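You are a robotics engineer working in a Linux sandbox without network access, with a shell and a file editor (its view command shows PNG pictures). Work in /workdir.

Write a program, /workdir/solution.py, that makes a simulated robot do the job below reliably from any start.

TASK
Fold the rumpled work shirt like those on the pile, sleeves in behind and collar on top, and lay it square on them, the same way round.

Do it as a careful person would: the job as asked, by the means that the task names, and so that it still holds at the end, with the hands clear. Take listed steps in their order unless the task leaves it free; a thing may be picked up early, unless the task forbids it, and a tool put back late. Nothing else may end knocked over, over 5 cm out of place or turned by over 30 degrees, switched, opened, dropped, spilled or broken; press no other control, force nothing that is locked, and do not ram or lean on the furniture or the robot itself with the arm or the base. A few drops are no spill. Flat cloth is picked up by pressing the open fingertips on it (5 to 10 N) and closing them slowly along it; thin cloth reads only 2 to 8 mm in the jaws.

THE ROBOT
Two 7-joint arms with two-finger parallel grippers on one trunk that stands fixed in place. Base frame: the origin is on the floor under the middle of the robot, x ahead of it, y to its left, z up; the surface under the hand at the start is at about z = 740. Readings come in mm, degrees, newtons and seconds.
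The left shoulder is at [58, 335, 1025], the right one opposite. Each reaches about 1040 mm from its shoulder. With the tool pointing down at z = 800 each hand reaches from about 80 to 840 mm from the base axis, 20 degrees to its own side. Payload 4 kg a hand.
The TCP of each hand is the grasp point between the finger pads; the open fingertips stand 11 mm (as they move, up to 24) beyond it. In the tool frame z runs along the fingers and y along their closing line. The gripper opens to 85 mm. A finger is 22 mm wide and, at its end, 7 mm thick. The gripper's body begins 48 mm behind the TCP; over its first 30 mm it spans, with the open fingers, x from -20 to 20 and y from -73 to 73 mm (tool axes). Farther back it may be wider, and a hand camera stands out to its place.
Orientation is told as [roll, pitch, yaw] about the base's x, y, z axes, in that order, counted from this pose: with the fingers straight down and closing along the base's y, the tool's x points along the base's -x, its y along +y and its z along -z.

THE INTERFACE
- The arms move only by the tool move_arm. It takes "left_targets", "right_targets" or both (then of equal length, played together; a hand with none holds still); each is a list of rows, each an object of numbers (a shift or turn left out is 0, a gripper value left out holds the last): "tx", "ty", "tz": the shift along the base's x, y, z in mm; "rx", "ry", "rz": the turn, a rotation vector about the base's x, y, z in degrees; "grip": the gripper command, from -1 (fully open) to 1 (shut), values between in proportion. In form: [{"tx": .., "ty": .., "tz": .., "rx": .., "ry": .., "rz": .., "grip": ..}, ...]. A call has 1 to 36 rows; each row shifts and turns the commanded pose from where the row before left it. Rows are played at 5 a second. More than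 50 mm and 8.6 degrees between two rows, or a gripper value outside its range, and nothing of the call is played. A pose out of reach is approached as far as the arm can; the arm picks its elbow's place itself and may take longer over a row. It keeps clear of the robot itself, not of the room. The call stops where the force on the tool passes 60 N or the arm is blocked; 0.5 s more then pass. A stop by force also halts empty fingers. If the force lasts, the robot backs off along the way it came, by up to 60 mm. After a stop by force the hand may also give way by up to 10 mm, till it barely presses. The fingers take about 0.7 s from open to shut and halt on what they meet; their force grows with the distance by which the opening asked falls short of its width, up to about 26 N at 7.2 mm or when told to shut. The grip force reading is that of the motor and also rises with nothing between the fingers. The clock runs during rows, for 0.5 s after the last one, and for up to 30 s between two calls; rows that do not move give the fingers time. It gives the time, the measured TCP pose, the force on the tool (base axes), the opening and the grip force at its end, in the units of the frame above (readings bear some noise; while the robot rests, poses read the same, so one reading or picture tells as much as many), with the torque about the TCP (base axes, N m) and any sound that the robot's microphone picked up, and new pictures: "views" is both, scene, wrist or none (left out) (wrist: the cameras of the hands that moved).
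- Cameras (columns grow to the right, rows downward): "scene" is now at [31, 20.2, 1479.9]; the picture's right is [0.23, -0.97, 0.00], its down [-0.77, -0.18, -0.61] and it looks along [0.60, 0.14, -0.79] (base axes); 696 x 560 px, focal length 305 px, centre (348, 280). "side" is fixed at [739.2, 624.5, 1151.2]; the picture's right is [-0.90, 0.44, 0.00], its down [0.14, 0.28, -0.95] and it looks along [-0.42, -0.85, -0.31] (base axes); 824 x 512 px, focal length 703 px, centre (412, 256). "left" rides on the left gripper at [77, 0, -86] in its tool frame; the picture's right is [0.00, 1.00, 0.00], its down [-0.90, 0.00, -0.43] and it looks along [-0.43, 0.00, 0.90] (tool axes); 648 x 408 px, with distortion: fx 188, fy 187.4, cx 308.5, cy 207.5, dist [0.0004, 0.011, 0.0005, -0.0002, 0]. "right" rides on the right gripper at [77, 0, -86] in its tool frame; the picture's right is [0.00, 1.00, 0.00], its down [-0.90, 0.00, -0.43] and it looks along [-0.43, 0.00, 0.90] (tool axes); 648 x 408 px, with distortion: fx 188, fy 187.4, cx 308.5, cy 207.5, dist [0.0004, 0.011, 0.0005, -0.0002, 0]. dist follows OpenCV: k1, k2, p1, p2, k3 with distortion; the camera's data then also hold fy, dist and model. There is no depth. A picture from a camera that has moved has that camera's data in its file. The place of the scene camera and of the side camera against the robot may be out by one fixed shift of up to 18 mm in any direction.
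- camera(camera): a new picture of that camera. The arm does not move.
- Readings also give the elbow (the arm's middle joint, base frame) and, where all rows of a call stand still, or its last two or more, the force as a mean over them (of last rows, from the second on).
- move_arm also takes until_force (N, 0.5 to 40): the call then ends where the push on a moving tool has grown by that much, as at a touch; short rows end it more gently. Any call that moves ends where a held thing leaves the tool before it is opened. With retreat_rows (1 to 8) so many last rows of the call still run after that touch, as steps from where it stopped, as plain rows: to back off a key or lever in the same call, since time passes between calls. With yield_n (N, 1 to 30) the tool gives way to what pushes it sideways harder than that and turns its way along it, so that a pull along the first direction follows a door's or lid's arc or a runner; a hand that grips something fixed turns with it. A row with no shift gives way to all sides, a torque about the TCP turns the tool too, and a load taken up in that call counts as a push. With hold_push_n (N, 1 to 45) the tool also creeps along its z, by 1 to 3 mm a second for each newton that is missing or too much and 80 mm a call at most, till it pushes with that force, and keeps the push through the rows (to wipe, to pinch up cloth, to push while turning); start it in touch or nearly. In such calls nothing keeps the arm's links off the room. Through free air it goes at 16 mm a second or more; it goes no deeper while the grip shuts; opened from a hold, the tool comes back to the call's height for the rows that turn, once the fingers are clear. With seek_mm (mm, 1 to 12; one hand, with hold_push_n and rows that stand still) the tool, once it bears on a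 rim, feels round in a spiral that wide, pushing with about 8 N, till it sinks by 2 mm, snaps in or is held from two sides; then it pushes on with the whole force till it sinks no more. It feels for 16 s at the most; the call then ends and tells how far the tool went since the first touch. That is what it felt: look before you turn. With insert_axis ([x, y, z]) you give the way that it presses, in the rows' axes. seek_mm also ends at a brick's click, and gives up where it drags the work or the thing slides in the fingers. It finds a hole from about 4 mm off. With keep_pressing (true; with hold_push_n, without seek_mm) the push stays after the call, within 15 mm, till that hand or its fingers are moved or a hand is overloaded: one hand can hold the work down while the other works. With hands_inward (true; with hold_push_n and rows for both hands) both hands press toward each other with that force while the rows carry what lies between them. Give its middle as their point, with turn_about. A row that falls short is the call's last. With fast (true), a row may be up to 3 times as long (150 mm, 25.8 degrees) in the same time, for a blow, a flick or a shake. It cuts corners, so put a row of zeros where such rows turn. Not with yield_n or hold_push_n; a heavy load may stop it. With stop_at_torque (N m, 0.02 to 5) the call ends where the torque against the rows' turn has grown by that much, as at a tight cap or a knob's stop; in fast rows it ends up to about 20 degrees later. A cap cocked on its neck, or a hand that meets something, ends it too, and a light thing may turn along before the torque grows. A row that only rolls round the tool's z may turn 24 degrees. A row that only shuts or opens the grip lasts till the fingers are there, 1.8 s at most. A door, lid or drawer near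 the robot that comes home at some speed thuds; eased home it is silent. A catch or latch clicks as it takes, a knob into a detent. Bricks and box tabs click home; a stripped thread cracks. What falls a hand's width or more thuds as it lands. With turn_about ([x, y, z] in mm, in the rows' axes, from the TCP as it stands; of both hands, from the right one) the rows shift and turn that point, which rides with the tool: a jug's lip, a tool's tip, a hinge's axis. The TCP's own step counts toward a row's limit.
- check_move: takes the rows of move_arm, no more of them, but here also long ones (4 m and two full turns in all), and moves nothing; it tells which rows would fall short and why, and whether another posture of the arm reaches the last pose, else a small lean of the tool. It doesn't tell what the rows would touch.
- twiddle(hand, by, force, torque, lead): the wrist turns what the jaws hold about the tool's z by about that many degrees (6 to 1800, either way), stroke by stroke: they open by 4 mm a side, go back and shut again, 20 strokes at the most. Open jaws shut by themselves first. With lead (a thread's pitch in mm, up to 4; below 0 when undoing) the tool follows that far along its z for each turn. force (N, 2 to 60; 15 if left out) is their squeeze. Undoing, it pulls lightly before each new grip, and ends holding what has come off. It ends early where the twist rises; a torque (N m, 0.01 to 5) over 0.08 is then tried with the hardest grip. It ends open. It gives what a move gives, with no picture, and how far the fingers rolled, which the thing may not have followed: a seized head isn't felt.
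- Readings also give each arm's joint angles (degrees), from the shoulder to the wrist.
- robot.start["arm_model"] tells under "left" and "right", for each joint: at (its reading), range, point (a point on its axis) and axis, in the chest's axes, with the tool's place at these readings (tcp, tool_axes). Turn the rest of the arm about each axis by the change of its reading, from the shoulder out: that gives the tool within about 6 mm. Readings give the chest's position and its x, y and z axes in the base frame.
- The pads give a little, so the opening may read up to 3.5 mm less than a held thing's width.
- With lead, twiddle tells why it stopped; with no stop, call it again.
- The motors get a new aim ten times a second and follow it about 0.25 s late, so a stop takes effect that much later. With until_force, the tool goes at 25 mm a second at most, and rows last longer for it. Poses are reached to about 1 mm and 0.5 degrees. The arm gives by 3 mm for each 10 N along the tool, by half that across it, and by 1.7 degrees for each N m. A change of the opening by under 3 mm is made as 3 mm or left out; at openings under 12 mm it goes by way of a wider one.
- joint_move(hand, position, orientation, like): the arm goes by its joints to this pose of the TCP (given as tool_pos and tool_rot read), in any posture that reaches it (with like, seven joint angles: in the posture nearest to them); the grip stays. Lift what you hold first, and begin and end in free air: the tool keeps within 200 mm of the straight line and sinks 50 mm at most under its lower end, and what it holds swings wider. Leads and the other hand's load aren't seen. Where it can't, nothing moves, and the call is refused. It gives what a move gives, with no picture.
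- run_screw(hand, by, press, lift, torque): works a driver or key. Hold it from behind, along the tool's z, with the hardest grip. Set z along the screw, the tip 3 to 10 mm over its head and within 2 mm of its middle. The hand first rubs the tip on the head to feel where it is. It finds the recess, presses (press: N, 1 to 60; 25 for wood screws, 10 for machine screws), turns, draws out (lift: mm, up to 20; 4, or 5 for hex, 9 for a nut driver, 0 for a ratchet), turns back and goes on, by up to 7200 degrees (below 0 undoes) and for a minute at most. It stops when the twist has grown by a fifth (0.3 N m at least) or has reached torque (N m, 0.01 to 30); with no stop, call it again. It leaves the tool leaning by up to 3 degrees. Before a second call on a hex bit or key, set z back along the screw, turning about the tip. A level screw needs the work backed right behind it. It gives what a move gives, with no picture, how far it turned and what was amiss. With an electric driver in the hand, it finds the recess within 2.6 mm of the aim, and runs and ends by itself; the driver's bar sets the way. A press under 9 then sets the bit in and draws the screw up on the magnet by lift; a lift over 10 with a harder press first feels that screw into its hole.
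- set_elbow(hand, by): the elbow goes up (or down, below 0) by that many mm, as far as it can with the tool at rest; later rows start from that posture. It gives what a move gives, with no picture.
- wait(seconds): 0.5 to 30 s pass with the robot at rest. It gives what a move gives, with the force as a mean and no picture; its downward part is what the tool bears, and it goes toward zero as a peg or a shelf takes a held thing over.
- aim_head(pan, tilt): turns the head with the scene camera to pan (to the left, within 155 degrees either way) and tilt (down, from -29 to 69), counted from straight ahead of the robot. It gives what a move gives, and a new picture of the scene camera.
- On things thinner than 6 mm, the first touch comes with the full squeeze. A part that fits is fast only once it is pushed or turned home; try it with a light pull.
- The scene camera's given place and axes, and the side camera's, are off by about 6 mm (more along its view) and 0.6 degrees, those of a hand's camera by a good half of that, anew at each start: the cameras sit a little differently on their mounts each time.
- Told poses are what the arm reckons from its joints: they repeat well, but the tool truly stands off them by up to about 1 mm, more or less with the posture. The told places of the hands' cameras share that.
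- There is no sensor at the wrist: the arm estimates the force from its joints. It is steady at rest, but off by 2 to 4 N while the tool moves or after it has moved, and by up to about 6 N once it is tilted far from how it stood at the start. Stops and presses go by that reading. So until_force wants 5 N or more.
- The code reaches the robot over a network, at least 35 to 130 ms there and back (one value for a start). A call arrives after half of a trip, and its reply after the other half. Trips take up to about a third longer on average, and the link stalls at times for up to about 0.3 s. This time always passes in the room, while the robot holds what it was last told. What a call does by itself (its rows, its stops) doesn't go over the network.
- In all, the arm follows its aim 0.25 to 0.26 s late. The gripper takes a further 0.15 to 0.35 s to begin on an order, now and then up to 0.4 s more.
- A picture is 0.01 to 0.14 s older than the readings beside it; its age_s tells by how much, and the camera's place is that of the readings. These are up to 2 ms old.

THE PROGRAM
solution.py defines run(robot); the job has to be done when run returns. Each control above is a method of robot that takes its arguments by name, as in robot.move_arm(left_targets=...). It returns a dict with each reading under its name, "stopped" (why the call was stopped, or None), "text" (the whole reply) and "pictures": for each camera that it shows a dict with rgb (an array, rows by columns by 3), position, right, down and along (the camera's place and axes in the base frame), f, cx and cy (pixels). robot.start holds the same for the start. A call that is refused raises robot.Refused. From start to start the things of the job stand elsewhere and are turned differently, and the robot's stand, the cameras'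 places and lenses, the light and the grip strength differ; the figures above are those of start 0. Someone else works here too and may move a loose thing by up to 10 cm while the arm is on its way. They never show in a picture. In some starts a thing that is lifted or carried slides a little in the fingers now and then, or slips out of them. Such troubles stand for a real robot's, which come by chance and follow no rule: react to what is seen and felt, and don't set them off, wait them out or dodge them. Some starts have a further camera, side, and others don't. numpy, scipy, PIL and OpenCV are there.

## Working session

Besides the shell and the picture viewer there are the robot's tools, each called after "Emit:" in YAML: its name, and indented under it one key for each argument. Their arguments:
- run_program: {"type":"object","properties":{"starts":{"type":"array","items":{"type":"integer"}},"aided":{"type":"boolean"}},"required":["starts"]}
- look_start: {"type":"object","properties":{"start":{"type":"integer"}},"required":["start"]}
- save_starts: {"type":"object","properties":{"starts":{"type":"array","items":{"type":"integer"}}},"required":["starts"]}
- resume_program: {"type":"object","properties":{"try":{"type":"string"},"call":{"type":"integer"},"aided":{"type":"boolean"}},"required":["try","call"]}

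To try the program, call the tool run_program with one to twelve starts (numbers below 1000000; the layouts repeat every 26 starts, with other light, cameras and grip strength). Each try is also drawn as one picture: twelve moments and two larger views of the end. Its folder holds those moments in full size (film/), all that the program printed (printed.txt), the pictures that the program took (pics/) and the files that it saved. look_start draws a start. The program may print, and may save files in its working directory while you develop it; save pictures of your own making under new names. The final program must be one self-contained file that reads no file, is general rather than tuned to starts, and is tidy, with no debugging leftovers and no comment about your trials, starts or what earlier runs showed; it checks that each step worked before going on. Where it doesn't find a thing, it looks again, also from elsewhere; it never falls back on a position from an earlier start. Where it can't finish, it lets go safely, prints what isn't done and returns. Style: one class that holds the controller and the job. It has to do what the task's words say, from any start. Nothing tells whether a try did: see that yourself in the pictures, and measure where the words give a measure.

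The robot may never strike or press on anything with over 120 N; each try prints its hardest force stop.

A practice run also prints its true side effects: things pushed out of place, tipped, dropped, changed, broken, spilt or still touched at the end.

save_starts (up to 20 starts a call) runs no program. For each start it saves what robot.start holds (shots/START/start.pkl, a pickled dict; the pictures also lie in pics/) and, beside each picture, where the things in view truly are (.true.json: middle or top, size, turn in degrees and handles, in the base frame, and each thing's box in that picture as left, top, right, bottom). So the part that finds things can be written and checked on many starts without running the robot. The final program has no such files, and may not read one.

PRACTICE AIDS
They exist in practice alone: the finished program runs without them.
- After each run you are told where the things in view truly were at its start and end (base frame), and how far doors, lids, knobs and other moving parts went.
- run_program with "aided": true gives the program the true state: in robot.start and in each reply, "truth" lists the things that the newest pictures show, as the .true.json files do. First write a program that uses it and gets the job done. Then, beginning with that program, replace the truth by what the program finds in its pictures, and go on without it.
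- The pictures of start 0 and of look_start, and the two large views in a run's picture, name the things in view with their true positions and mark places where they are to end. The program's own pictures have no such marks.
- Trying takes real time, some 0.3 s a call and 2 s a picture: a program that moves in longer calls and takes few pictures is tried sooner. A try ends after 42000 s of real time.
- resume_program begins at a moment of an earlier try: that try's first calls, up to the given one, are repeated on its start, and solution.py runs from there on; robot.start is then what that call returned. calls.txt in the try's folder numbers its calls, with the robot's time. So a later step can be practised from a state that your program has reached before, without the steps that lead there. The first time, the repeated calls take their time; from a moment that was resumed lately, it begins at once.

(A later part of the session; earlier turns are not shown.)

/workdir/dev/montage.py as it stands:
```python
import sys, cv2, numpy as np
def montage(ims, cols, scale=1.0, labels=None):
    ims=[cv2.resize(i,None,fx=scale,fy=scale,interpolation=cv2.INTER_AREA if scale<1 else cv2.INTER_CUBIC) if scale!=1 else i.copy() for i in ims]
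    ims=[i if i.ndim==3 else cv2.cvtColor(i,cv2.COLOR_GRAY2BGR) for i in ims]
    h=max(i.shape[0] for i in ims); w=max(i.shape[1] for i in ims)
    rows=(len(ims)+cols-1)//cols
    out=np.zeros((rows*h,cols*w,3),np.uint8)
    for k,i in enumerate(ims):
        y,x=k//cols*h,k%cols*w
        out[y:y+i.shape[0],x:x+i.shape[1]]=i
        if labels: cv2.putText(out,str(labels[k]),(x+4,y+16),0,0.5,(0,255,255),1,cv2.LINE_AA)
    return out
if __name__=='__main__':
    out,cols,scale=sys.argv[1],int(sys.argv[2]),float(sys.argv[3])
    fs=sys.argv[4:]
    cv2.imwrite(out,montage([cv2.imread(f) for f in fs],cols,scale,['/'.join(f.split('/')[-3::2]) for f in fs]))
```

View /workdir/view/a.png

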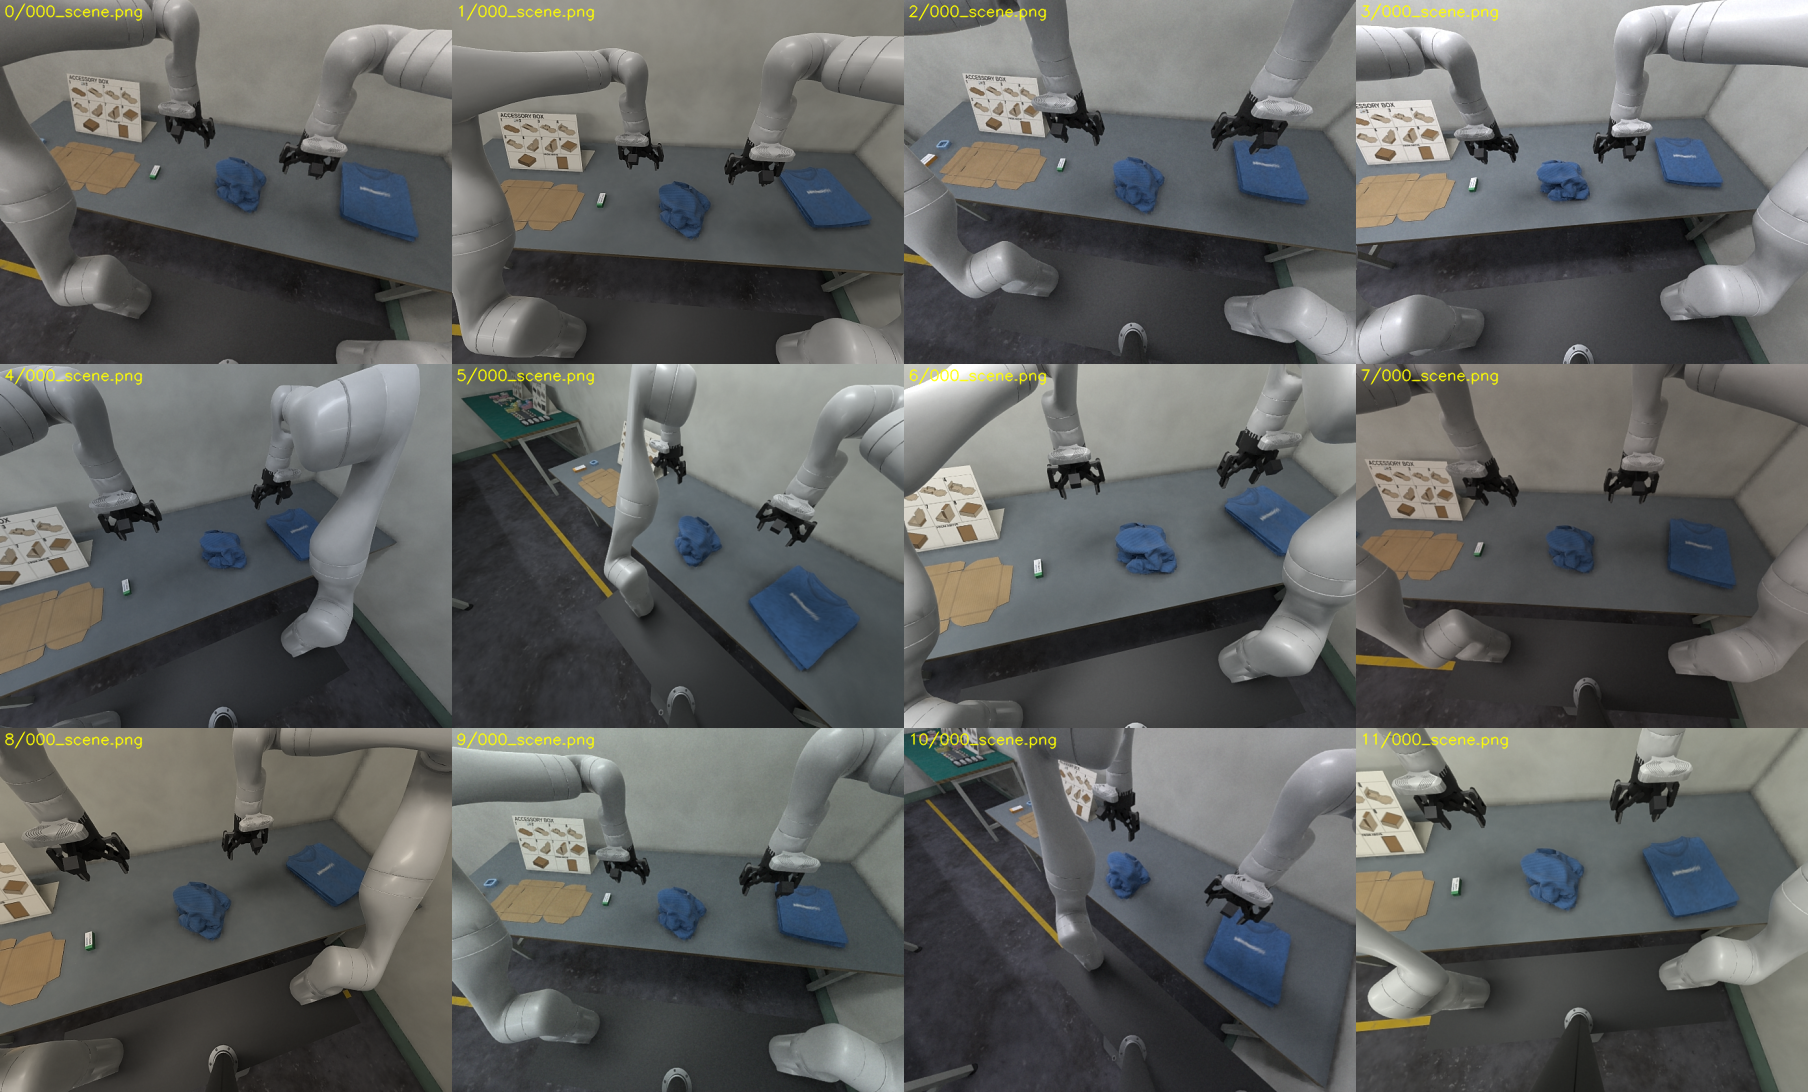

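View /workdir/view/b.png

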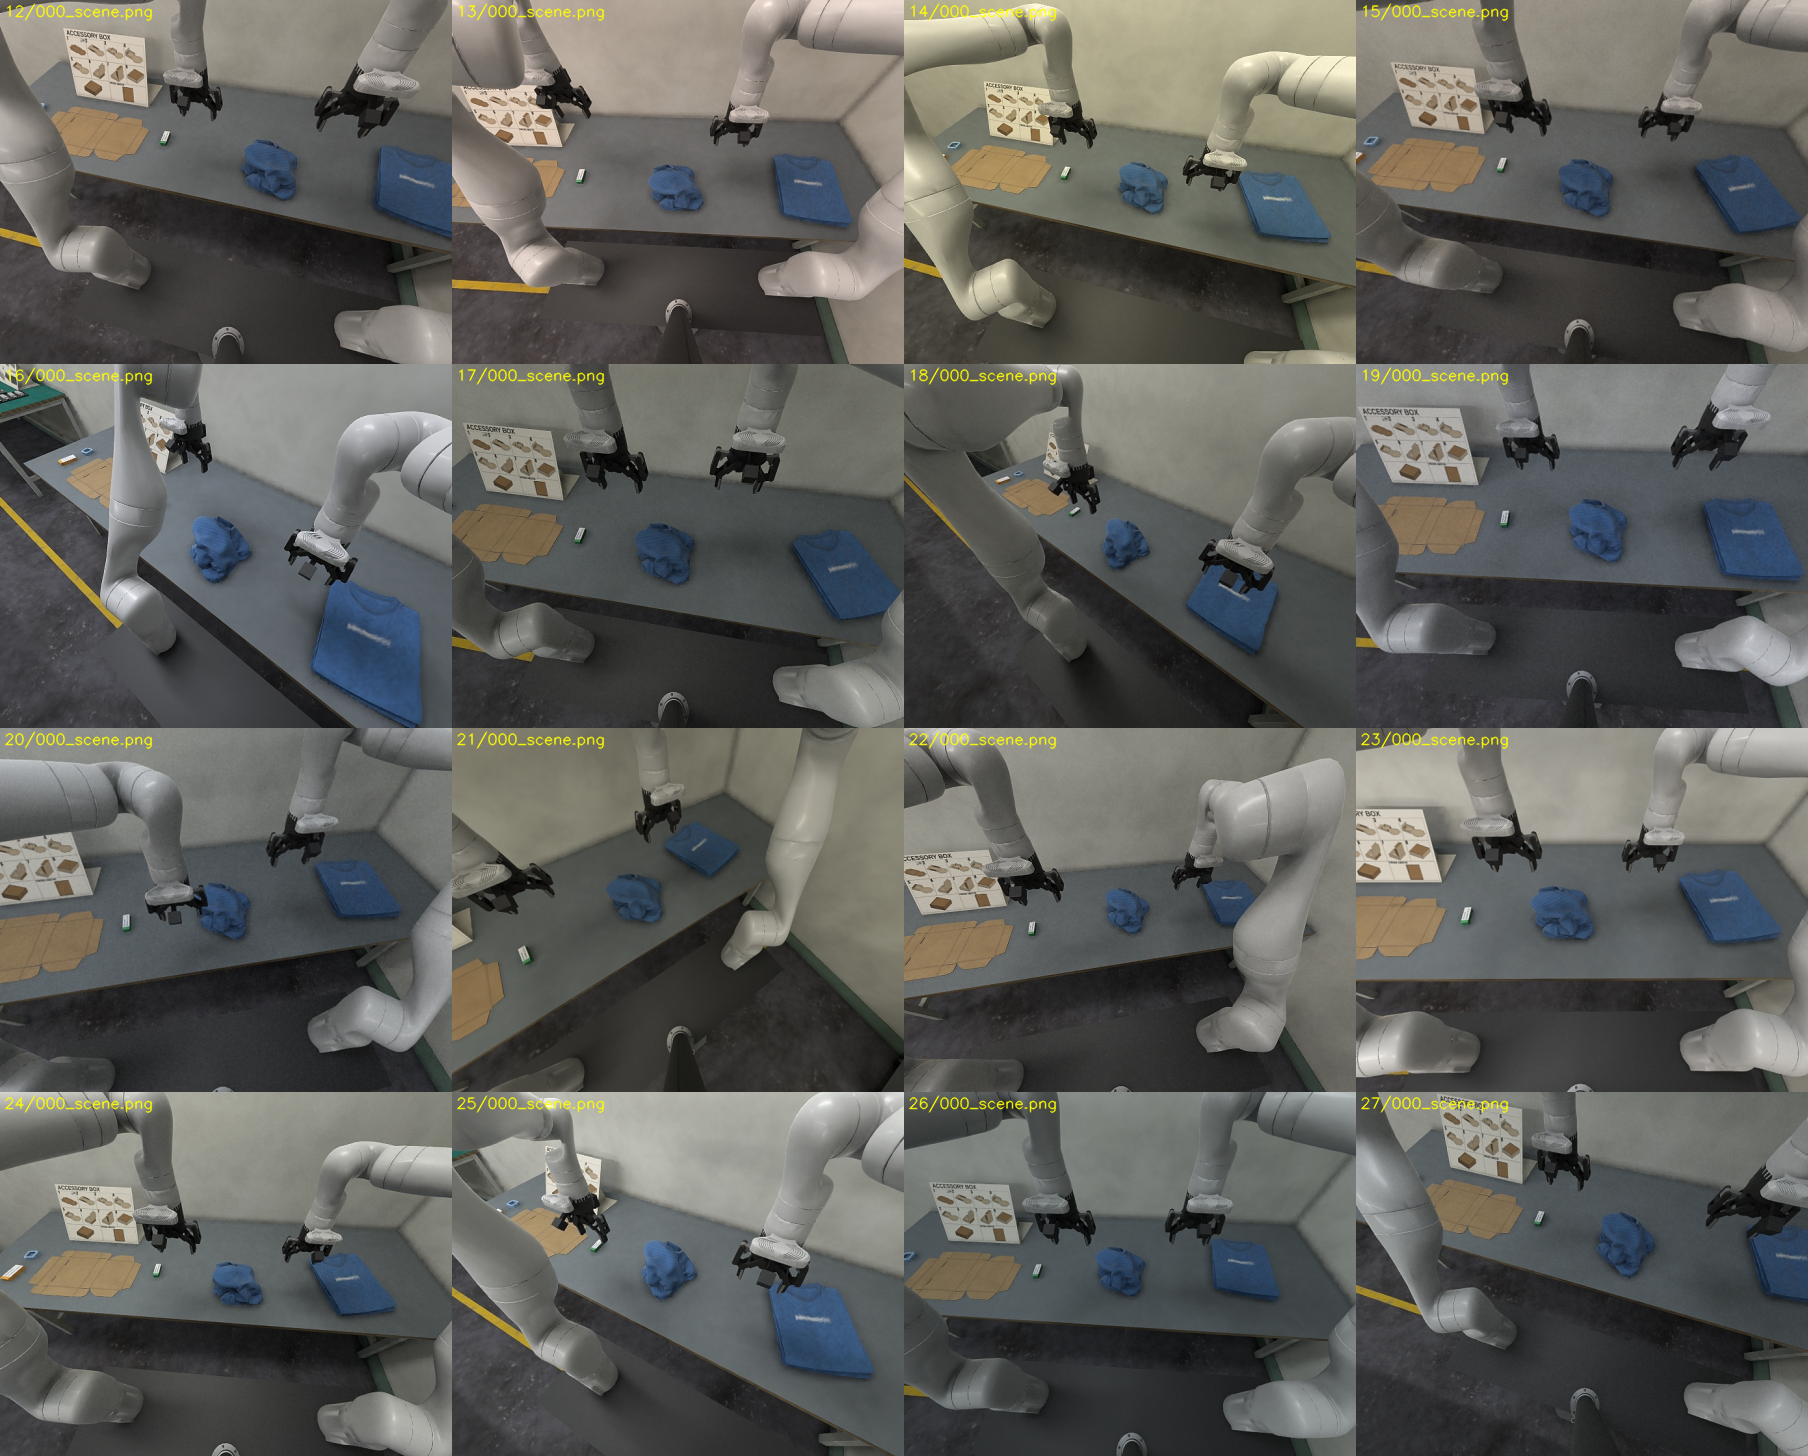

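```bash
cd /workdir; cat > dev/geo.py <<'EOF'
import numpy as np, cv2, json
def loadpic(path):
    p=json.load(open(path.replace('.png','.json')))
    for k in ('position','right','down','along'): p[k]=np.array(p[k],float)
    p['rgb']=cv2.imread(path)[:,:,::-1].copy()
    return p
def project(p,X):
    d=np.asarray(X,float)-p['position']
    z=d@p['along']; x=d@p['right']/z; y=d@p['down']/z
    if p.get('dist') is not None:
        k1,k2,p1,p2,k3=p['dist']; r2=x*x+y*y
        g=1+k1*r2+k2*r2**2+k3*r2**3
        x,y=x*g+2*p1*x*y+p2*(r2+2*x*x), y*g+p1*(r2+2*y*y)+2*p2*x*y
    u=p['cx']+p['f']*x; v=p['cy']+p.get('fy',p['f'])*y
    u=np.where(z>1,u,-1e4)
    return np.stack([u,v],-1)
def ortho(p,x0,x1,y0,y1,z=740,res=1.0):
    xs=np.arange(x1,x0,-res); ys=np.arange(y1,y0,-res)
    X,Y=np.meshgrid(xs,ys,indexing='ij')
    uv=project(p,np.stack([X,Y,np.full_like(X,z)],-1)).astype(np.float32)
    return cv2.remap(p['rgb'][:,:,::-1],uv[...,0],uv[...,1],cv2.INTER_CUBIC)
def grid(im,x0,x1,y0,y1,res,step=100):
    im=im.copy()
    for x in range(int(np.ceil(x0/step))*step,int(x1),step):
        r=int((x1-x)/res); cv2.line(im,(0,r),(12,r),(0,255,255),1); cv2.putText(im,str(x),(14,r+4),0,0.4,(0,255,255),1)
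        for y in range(int(np.ceil(y0/step))*step,int(y1),step):
            c=int((y1-y)/res); cv2.circle(im,(c,r),1,(0,255,255),-1)
    for y in range(int(np.ceil(y0/step))*step,int(y1),step):
        c=int((y1-y)/res); cv2.putText(im,str(y),(c-12,12),0,0.4,(0,255,255),1)
    return im
EOF
python3 - <<'EOF'
import sys; sys.path.insert(0,'dev')
from geo import *
from montage import montage
ims=[]
for i,c in [(23,'scene'),(25,'scene'),(23,'right'),(25,'right')]:
    p=loadpic(f'shots/{i}/pics/000_{c}.png')
    ims.append(grid(ortho(p,100,1100,-1000,1100,res=2.2),100,1100,-1000,1100,2.2))
cv2.imwrite('view/a.png',montage(ims,2))
import json
for i in range(26):
    names={}
    for c in ['scene','left','right','side']:
        t=json.load(open(f'shots/{i}/pics/000_{c}.true.json'))
        for th in t['things']: names[th['name']+str(th['centre'][2])]=th
    r=names['rumpled work shirt785.0']
    n=np.array(r['neck'])-r['centre']
    print(i,r['centre'],'neckang',round(np.degrees(np.arctan2(n[1],n[0]))),[(k[:8],v['centre'],v.get('yaw')) for k,v in names.items() if 'rumpled' not in k])
print(names)
EOF
python3 dev/montage.py view/b.png 3 0.75 $(for i in 1 2 3 4 5 10 11 12 16 ; do echo shots/$i/pics/000_side.png; done)
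```

```text
0 [594.0, 103.0, 785.0] neckang -84 [('boxed ce', [568.0, 505.0, 750.0], 5.0)]
1 [549.0, 19.0, 785.0] neckang -96 [('boxed ce', [568.0, 405.0, 750.0], 5.0)]
2 [510.0, 65.0, 785.0] neckang -91 []
3 [597.0, 32.0, 785.0] neckang -65 [('boxed ce', [618.0, 455.0, 750.0], 5.0)]
4 [565.0, -218.0, 785.0] neckang -87 [('boxed ce', [518.0, 255.0, 750.0], 5.0), ('folded w', [536.0, -696.0, 769.0], -85.0), ('folded w', [541.0, -699.0, 749.0], -88.0)]
5 [470.0, 391.0, 785.0] neckang -84 [('boxed ce', [468.0, 805.0, 750.0], 5.0), ('folded w', [503.0, -158.0, 769.0], -106.0), ('folded w', [504.0, -159.0, 749.0], -109.0)]
6 [520.0, -155.0, 785.0] neckang -76 [('boxed ce', [518.0, 255.0, 750.0], 5.0)]
7 [497.0, 107.0, 785.0] neckang -78 [('boxed ce', [468.0, 555.0, 750.0], 5.0)]
8 [490.0, -54.0, 785.0] neckang -110 [('boxed ce', [468.0, 405.0, 750.0], 5.0)]
9 [577.0, 66.0, 785.0] neckang -99 [('boxed ce', [618.0, 455.0, 750.0], 5.0)]
10 [494.0, 547.0, 785.0] neckang -79 [('folded w', [542.0, -133.0, 769.0], -81.0), ('folded w', [546.0, -132.0, 749.0], -84.0)]
11 [477.0, 70.0, 785.0] neckang -93 [('boxed ce', [468.0, 455.0, 750.0], 5.0), ('folded w', [457.0, -483.0, 769.0], -80.0), ('brown ac', [433.0, 578.0, 741.0], None)]
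12 [556.0, -23.0, 785.0] neckang -78 [('boxed ce', [618.0, 455.0, 750.0], 5.0)]
13 [421.0, 50.0, 785.0] neckang -62 [('boxed ce', [468.0, 505.0, 750.0], 5.0), ('brown ac', [433.0, 628.0, 741.0], None)]
14 [617.0, 117.0, 785.0] neckang -78 [('boxed ce', [618.0, 505.0, 750.0], 5.0)]
15 [458.0, 57.0, 785.0] neckang -79 [('boxed ce', [518.0, 455.0, 750.0], 5.0)]
16 [438.0, 416.0, 785.0] neckang -85 [('folded w', [459.0, -177.0, 769.0], -79.0), ('folded w', [464.0, -177.0, 749.0], -81.0), ('boxed ce', [468.0, 805.0, 750.0], 5.0)]
17 [446.0, 131.0, 785.0] neckang -78 []
18 [541.0, 495.0, 785.0] neckang -95 [('folded w', [604.0, -51.0, 769.0], -90.0), ('folded w', [610.0, -60.0, 749.0], -93.0)]
19 [485.0, -26.0, 785.0] neckang -87 [('boxed ce', [518.0, 355.0, 750.0], 5.0), ('brown ac', [483.0, 478.0, 741.0], None)]
20 [569.0, -90.0, 785.0] neckang -96 [('boxed ce', [568.0, 305.0, 750.0], 5.0)]
21 [516.0, -131.0, 785.0] neckang -108 [('boxed ce', [518.0, 355.0, 750.0], 5.0)]
22 [666.0, -124.0, 785.0] neckang -108 []
23 [528.0, 81.0, 785.0] neckang -69 []
24 [561.0, 9.0, 785.0] neckang -62 [('folded w', [633.0, -549.0, 769.0], -77.0)]
25 [544.0, 374.0, 785.0] neckang -97 [('boxed ce', [518.0, 755.0, 750.0], 5.0), ('folded w', [573.0, -236.0, 769.0], -68.0)]
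{'rumpled work shirt785.0': {'name': 'rumpled work shirt', 'centre': [544.0, 374.0, 785.0], 'corners': [[638.0, 415.0, 830.0], [484.0, 466.0, 741.0], [391.0, 327.0, 742.0], [590.0, 235.0, 741.0]], 'top_z': 873.0, 'own_corners': [[545.0, 386.0, 795.0], [458.0, 364.0, 741.0], [521.0, 389.0, 741.0], [543.0, 249.0, 741.0]], 'lies_open': 0.13, 'neck': [539.0, 336.0, 744.0], 'box': [166, 365, 420, 512]}, 'boxed cell750.0': {'name': 'boxed cell', 'centre': [518.0, 755.0, 750.0], 'size': [74.0, 26.0, 21.0], 'yaw': 5.0, 'tilt': 0, 'foot_top_z': [740.0, 761.0]}, 'folded work shirt769.0': {'name': 'folded work shirt', 'centre': [573.0, -236.0, 769.0], 'size': [286.0, 372.0, 20.0], 'yaw': -68.0, 'tilt': 0, 'foot_top_z': [760.0, 779.0], 'box': [47, 190, 310, 295]}}
```

View /workdir/view/a.png

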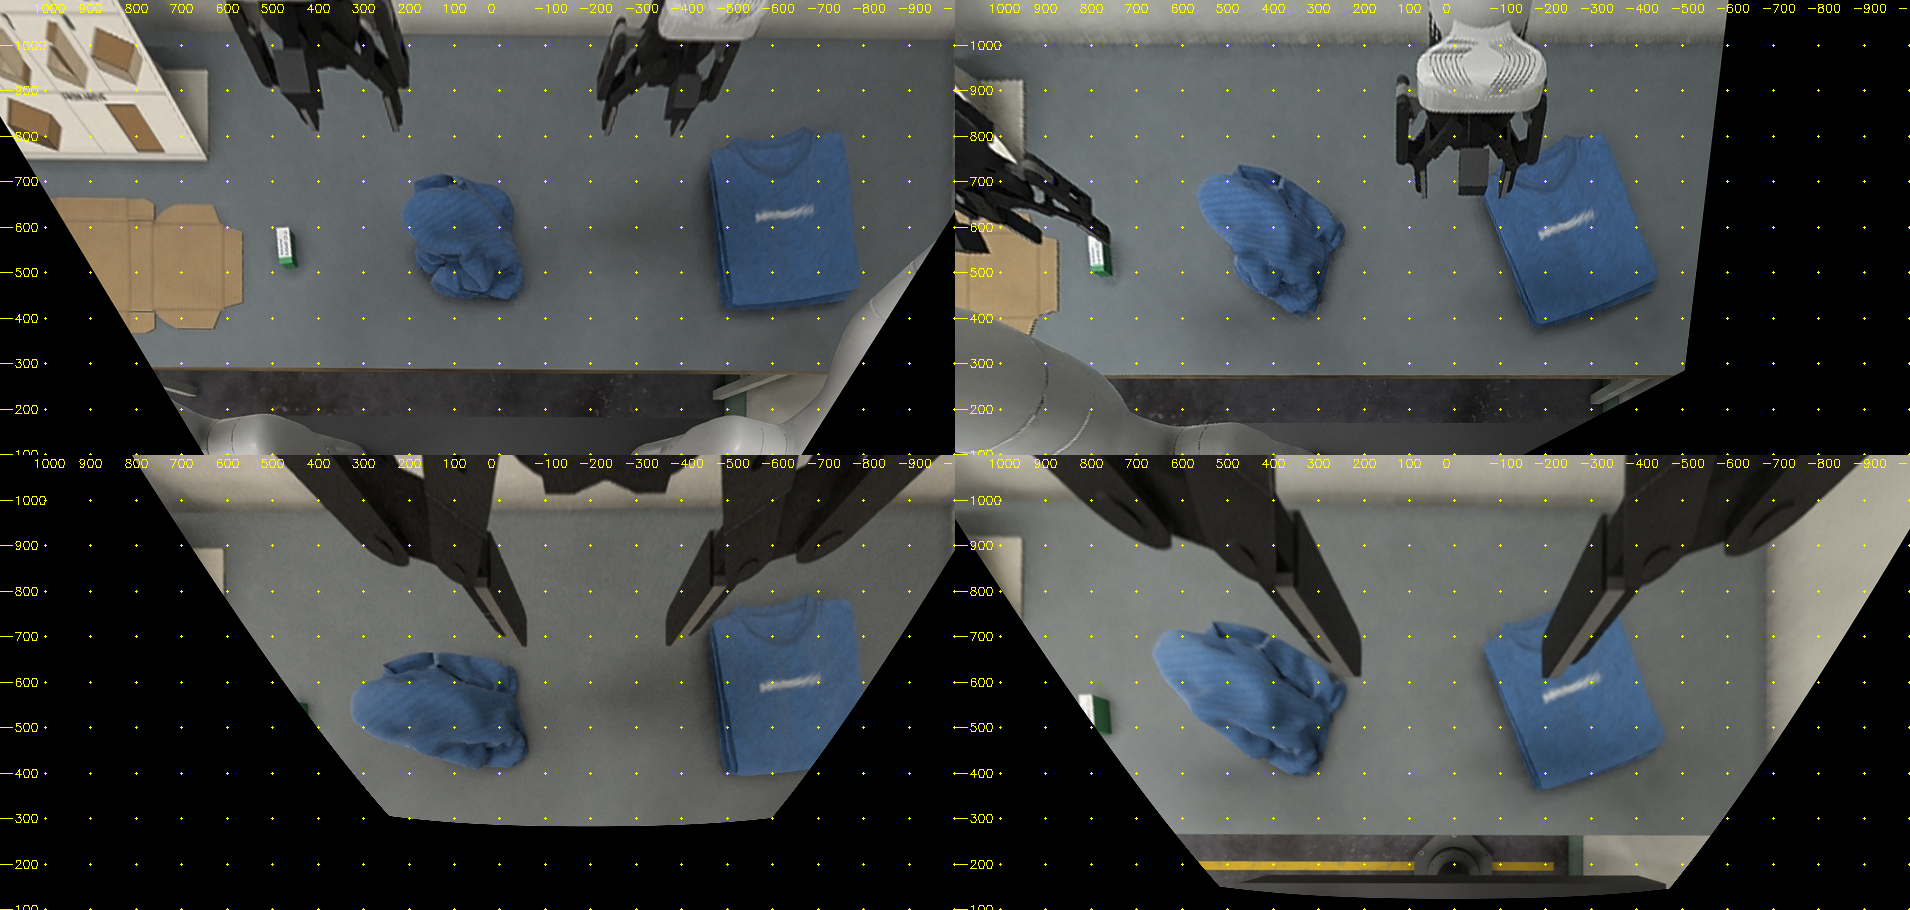

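View /workdir/view/b.png

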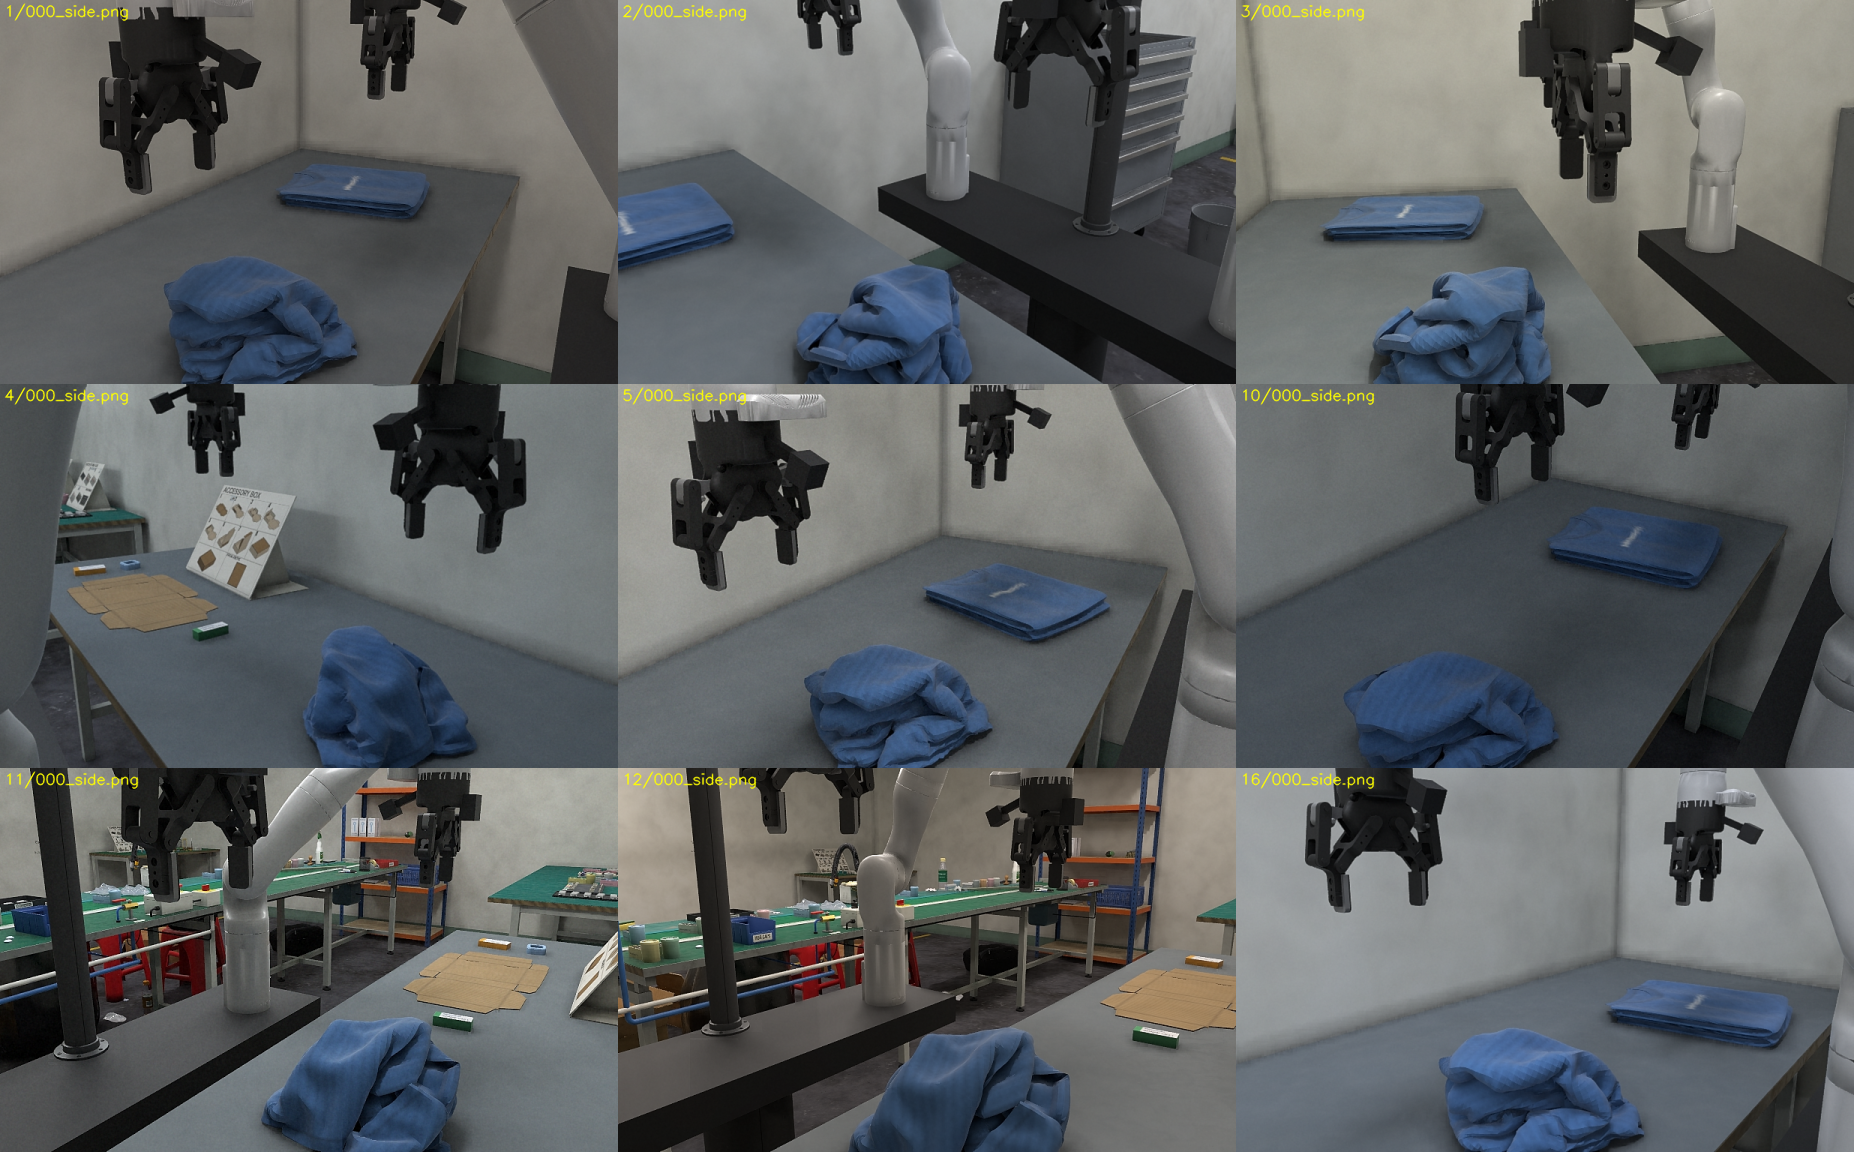

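```bash
cd /workdir; cat > dev/lib.py <<'EOF'
import numpy as np, time, json, os
from scipy.spatial.transform import Rotation as Rot
R0=np.diag([-1.,1,-1])
def rpy(r=0,p=0,y=0): return Rot.from_euler('xyz',[r,p,y],degrees=True)
class Bot:
    def __init__(s,robot):
        s.r=robot; s.last=dict(robot.start); s.t0=time.time(); s.truth=robot.start.get('truth')
    def upd(s,res,tag=''):
        s.last.update(res)
        if res.get('truth'): s.truth=res['truth']
        f=lambda k:np.round(s.last[k],1).tolist()
        print(f"[{s.last['t']:.1f} | {time.time()-s.t0:.0f}s] {tag} L{f('left_tool_pos')}{f('left_tool_rot')} w{f('left_width')} F{f('left_wrist_force')} R{f('right_tool_pos')}{f('right_tool_rot')} w{f('right_width')} F{f('right_wrist_force')} stop={res.get('stopped')}",flush=True)
        return res
    def pos(s,h): return np.array(s.last[h+'_tool_pos'],float)
    def rot(s,h): return rpy(*s.last[h+'_tool_rot'])
    def rows(s,goals,step=45,ang=8,n=None):
        # goals: hand -> list of (pos,rot,grip) way points
        out={h:[] for h in goals}; cur={h:(s.pos(h),s.rot(h)) for h in goals}
        for k in range(len(next(iter(goals.values())))):
            d={}; m=1
            for h in goals:
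                p,r,g=goals[h][k]
                p=cur[h][0] if p is None else np.array(p,float); r=cur[h][1] if r is None else r
                dp=p-cur[h][0]; dr=(r*cur[h][1].inv()).as_rotvec(degrees=True)
                m=max(m,int(np.ceil(np.linalg.norm(dp)/step)),int(np.ceil(np.linalg.norm(dr)/ang)))
                d[h]=(dp,dr,g); cur[h]=(p,r)
            if n: m=max(m,n)
            for h,(dp,dr,g) in d.items():
                for i in range(m):
                    row=dict(zip(('tx','ty','tz','rx','ry','rz'),map(float,np.r_[dp,dr]/m)))
                    if g is not None: row['grip']=g
                    out[h].append(row)
        return out
    def path(s,step=45,ang=8,n=None,views='none',tag='path',opts={},**goals):
        rows=s.rows(goals,step,ang,n); N=len(next(iter(rows.values())))
        for i in range(0,N,36):
            res=s.upd(s.r.move_arm(views=views if i+36>=N else 'none',**{h+'_targets':r[i:i+36] for h,r in rows.items()},**opts),tag)
            if res['stopped']: break
        return res
    def go(s,step=45,ang=8,n=None,views='none',opts={},**goals):
        return s.path(step,ang,n,views,'go',opts,**{h:[tuple(g)+(None,)*(3-len(g))] for h,g in goals.items()})
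    def grip(s,views='none',**g):
        return s.upd(s.r.move_arm(views=views,**{h+'_targets':[{'grip':v}] for h,v in g.items()}),'grip')
    def cam(s,c): 
        r=s.r.camera(camera=c); s.last.update(r)
        if r.get('truth'): s.truth=r['truth']
        return r['pictures'][c]
    def head(s,pan,tilt): return s.upd(s.r.aim_head(pan=pan,tilt=tilt),'head')['pictures']['scene']
    def shirt(s):
        t=s.truth
        if isinstance(t,dict): t=t.get('things',t)
        for th in t or []:
            if 'rumpled' in th['name']: return th
EOF
cat > solution.py <<'EOF'
import sys,os; sys.path.insert(0,'/workdir/dev')
from lib import *
def run(robot):
    print(os.getcwd(), [a for a in dir(robot) if not a.startswith('_')])
    b=Bot(robot); print(b.truth)
    c=np.array(b.shirt()['centre'])
    b.go(left=([c[0],c[1],950],),right=([450,-350,1150],))
    b.go(left=([c[0],c[1],830],))
    b.grip(left=1)
    b.go(left=([c[0],c[1],1100],),views='both'); print(b.shirt())
    b.go(left=([c[0],c[1],1400],)); 
    b.head(10,25); print(b.shirt())
    b.go(left=([c[0],c[1],1600],),views='both'); print(b.shirt())
    print(b.last['text'])
    b.cam('side'); b.cam('right')
EOF
```

```text
(no output)
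```

Emit:
run_program:
  starts: [0]
  aided: true

```text
start 0: the program ran to its end; ended at 14 s after 9 calls; force stops 0; side effects: ws shirt is still touched; picture: runs/003_start0/film.png
truly, at the start (base frame, mm): rumpled work shirt middle [594.0, 103.0, 785.0], its own corners (two of the hem, then the upper outer ends) [[593.0, 115.0, 795.0], [513.0, 74.0, 741.0], [569.0, 113.0, 741.0], [622.0, -19.0, 741.0]], the middle of its top edge [598.0, 65.0, 744.0], 13% lying open; boxed cell middle [568.0, 505.0, 750.0], turned 5.0 degrees
truly, at the end (base frame, mm): rumpled work shirt middle [596.0, 106.0, 963.0], its own corners (two of the hem, then the upper outer ends) [[593.0, 72.0, 1019.0], [520.0, 66.0, 807.0], [569.0, 112.0, 741.0], [677.0, 131.0, 883.0]], the middle of its top edge [608.0, 87.0, 817.0], 8% lying open
1.5] R[450.5, -350.1, 1151.1][0.0, 0.0, 0.0] w85.1 F[0.1, -1.1, 1.7] stop=None
{'name': 'rumpled work shirt', 'centre': [598.0, 106.0, 911.0], 'corners': [[708.0, 142.0, 961.0], [561.0, 208.0, 752.0], [509.0, 55.0, 754.0], [640.0, 27.0, 853.0]], 'top_z': 1109.0, 'own_corners': [[593.0, 72.0, 961.0], [522.0, 59.0, 752.0], [569.0, 112.0, 741.0], [682.0, 136.0, 828.0]], 'lies_open': 0.08, 'neck': [612.0, 79.0, 761.0]}
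[10.9 | 238s] go L[593.9, 103.8, 1155.0][-0.2, 0.0, -0.1] w8.7 F[0.8, -1.0, -1.2] R[450.4, -350.2, 1151.1][0.0, 0.0, 0.0] w85.1 F[-0.1, -1.0, 1.9] stop=None
[12.3 | 274s] head L[594.0, 103.9, 1154.8][-0.2, 0.0, -0.1] w8.7 F[0.8, -1.2, -1.1] R[450.4, -350.1, 1151.1][0.0, 0.0, 0.0] w85.1 F[-0.1, -0.9, 1.8] stop=None
{'name': 'rumpled work shirt', 'centre': [596.0, 106.0, 960.0], 'corners': [[713.0, 127.0, 1017.0], [514.0, 172.0, 800.0], [509.0, 62.0, 809.0], [662.0, 39.0, 907.0]], 'top_z': 1164.0, 'own_corners': [[593.0, 72.0, 1017.0], [520.0, 67.0, 805.0], [569.0, 112.0, 741.0], [677.0, 130.0, 881.0]], 'lies_open': 0.08, 'neck': [609.0, 87.0, 814.0]}
[13.7 | 317s] go L[594.2, 103.8, 1157.1][-0.2, 0.0, -0.1] w8.7 F[-0.7, -0.9, -0.4] R[450.4, -350.1, 1151.1][0.0, 0.0, 0.0] w85.1 F[-0.1, -0.9, 1.9] stop=None
{'name': 'rumpled work shirt', 'centre': [596.0, 106.0, 963.0], 'corners': [[713.0, 128.0, 1019.0], [513.0, 170.0, 802.0], [508.0, 62.0, 812.0], [662.0, 39.0, 910.0]], 'top_z': 1167.0, 'own_corners': [[593.0, 72.0, 1019.0], [520.0, 67.0, 807.0], [569.0, 112.0, 741.0], [677.0, 131.0, 883.0]], 'lies_open': 0.08, 'neck': [608.0, 88.0, 816.0]}
t: 13.7
left_tool_pos: [594.2, 103.8, 1157.1]
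left_tool_rot: [-0.2, 0.0, -0.1]
left_wrist_force: [-0.7, -0.9, -0.4]
left_wrist_torque: [0.18, -0.15, 0.14]
left_width: 8.7
left_grip_force: 25.4
left_joint angles: [21.6, 46.4, -8.4, 15.1, 6.8, 118.5, 156.0]
left_elbow: [345.0, 223.1, 1315.8]
left hand out of reach, approached as far as the arm can: row 1 (row 1: joint 6 at its end (1 is at the shoulder); short by 42.0 mm and 0.0 degrees)
right_tool_pos: [450.4, -350.1, 1151.1]
right_tool_rot: [0.0, 0.0, 0.0]
right_wrist_force: [-0.1, -0.9, 1.9]
right_wrist_torque: [0.25, 0.01, 0.01]
right_width: 85.1
right_grip_force: 0.1
right_joint angles: [-29.8, 13.5, -35.9, 74.4, 7.9, 94.5, 175.3]
right_elbow: [138.9, -382.9, 1435.0]
left joints allow a turn about the tool's z of: [20.0, -330.0]
chest position: [-0.1, -0.0, 1024.9]
chest axes: [[1.0, 0.0, 0.0], [0.0, 1.0, 0.0], [0.0, 0.0, 1.0]]
head pan, tilt: [10.0, 24.9]
```

```bash
cd /workdir; ls -R runs | head -60; cat runs/003_start0/calls.txt; cut -c1-300 runs/003_start0/printed.txt | head -20
```

```text
runs:
003_start0

runs/003_start0:
calls.txt
film
film.png
pics
printed.txt
solution.py

runs/003_start0/film:
00_0s.png
01_0s.png
02_8s.png
03_8s.png
04_9s.png
05_9s.png
06_12s.png
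07_12s.png
08_14s.png
09_14s.png
10_14s.png
11_14s.png

runs/003_start0/pics:
000_left.json
000_left.png
000_right.json
000_right.png
000_scene.json
000_scene.png
000_side.json
000_side.png
005_left.json
005_left.png
005_scene.json
005_scene.png
007_scene.json
007_scene.png
008_left.json
008_left.png
008_scene.json
008_scene.png
009_side.json
009_side.png
010_right.json
010_right.png
1 2.9 s move_arm
2 4.8 s move_arm
3 7.6 s move_arm
4 9.4 s move_arm
5 10.9 s move_arm
6 12.3 s aim_head
7 13.7 s move_arm
8 13.8 s camera
9 13.9 s camera
/workdir/runs/003_start0 ['Refused', 'start']
[{'name': 'rumpled work shirt', 'centre': [594.0, 103.0, 785.0], 'corners': [[677.0, 164.0, 831.0], [516.0, 180.0, 741.0], [456.0, 24.0, 742.0], [670.0, -22.0, 741.0]], 'top_z': 873.0, 'own_corners': [[593.0, 115.0, 795.0], [513.0, 74.0, 741.0], [569.0, 113.0, 741.0], [622.0, -19.0, 741.0]], 'lies_o
[2.9 | 5s] go L[594.0, 103.5, 949.8][0.0, 0.0, -0.1] w85.1 F[0.0, -1.0, 1.5] R[450.5, -350.1, 1151.1][0.0, 0.0, 0.0] w85.1 F[0.3, -2.0, 0.4] stop=None
[4.8 | 43s] go L[595.1, 102.4, 830.3][0.0, -0.1, 0.0] w85.1 F[0.7, -2.1, 1.7] R[450.3, -350.1, 1151.2][0.0, 0.0, 0.0] w85.1 F[0.4, -1.4, 1.7] stop=None
[7.6 | 141s] grip L[594.4, 101.9, 830.4][-0.1, 0.1, -0.1] w9.1 F[0.9, -1.1, 2.2] R[450.3, -350.1, 1151.2][0.0, 0.0, 0.0] w85.1 F[0.4, -1.3, 1.7] stop=None
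[9.4 | 200s] go L[593.6, 103.8, 1099.3][-0.1, 0.2, -0.1] w8.7 F[0.9, -2.8, -1.5] R[450.5, -350.1, 1151.1][0.0, 0.0, 0.0] w85.1 F[0.1, -1.1, 1.7] stop=None
{'name': 'rumpled work shirt', 'centre': [598.0, 106.0, 911.0], 'corners': [[708.0, 142.0, 961.0], [561.0, 208.0, 752.0], [509.0, 55.0, 754.0], [640.0, 27.0, 853.0]], 'top_z': 1109.0, 'own_corners': [[593.0, 72.0, 961.0], [522.0, 59.0, 752.0], [569.0, 112.0, 741.0], [682.0, 136.0, 828.0]], 'lies_ope
[10.9 | 238s] go L[593.9, 103.8, 1155.0][-0.2, 0.0, -0.1] w8.7 F[0.8, -1.0, -1.2] R[450.4, -350.2, 1151.1][0.0, 0.0, 0.0] w85.1 F[-0.1, -1.0, 1.9] stop=None
[12.3 | 274s] head L[594.0, 103.9, 1154.8][-0.2, 0.0, -0.1] w8.7 F[0.8, -1.2, -1.1] R[450.4, -350.1, 1151.1][0.0, 0.0, 0.0] w85.1 F[-0.1, -0.9, 1.8] stop=None
{'name': 'rumpled work shirt', 'centre': [596.0, 106.0, 960.0], 'corners': [[713.0, 127.0, 1017.0], [514.0, 172.0, 800.0], [509.0, 62.0, 809.0], [662.0, 39.0, 907.0]], 'top_z': 1164.0, 'own_corners': [[593.0, 72.0, 1017.0], [520.0, 67.0, 805.0], [569.0, 112.0, 741.0], [677.0, 130.0, 881.0]], 'lies_o
[13.7 | 317s] go L[594.2, 103.8, 1157.1][-0.2, 0.0, -0.1] w8.7 F[-0.7, -0.9, -0.4] R[450.4, -350.1, 1151.1][0.0, 0.0, 0.0] w85.1 F[-0.1, -0.9, 1.9] stop=None
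{'name': 'rumpled work shirt', 'centre': [596.0, 106.0, 963.0], 'corners': [[713.0, 128.0, 1019.0], [513.0, 170.0, 802.0], [508.0, 62.0, 812.0], [662.0, 39.0, 910.0]], 'top_z': 1167.0, 'own_corners': [[593.0, 72.0, 1019.0], [520.0, 67.0, 807.0], [569.0, 112.0, 741.0], [677.0, 131.0, 883.0]], 'lies_o
t: 13.7
left_tool_pos: [594.2, 103.8, 1157.1]
left_tool_rot: [-0.2, 0.0, -0.1]
left_wrist_force: [-0.7, -0.9, -0.4]
left_wrist_torque: [0.18, -0.15, 0.14]
left_width: 8.7
left_grip_force: 25.4
left_joint angles: [21.6, 46.4, -8.4, 15.1, 6.8, 118.5, 156.0]
```

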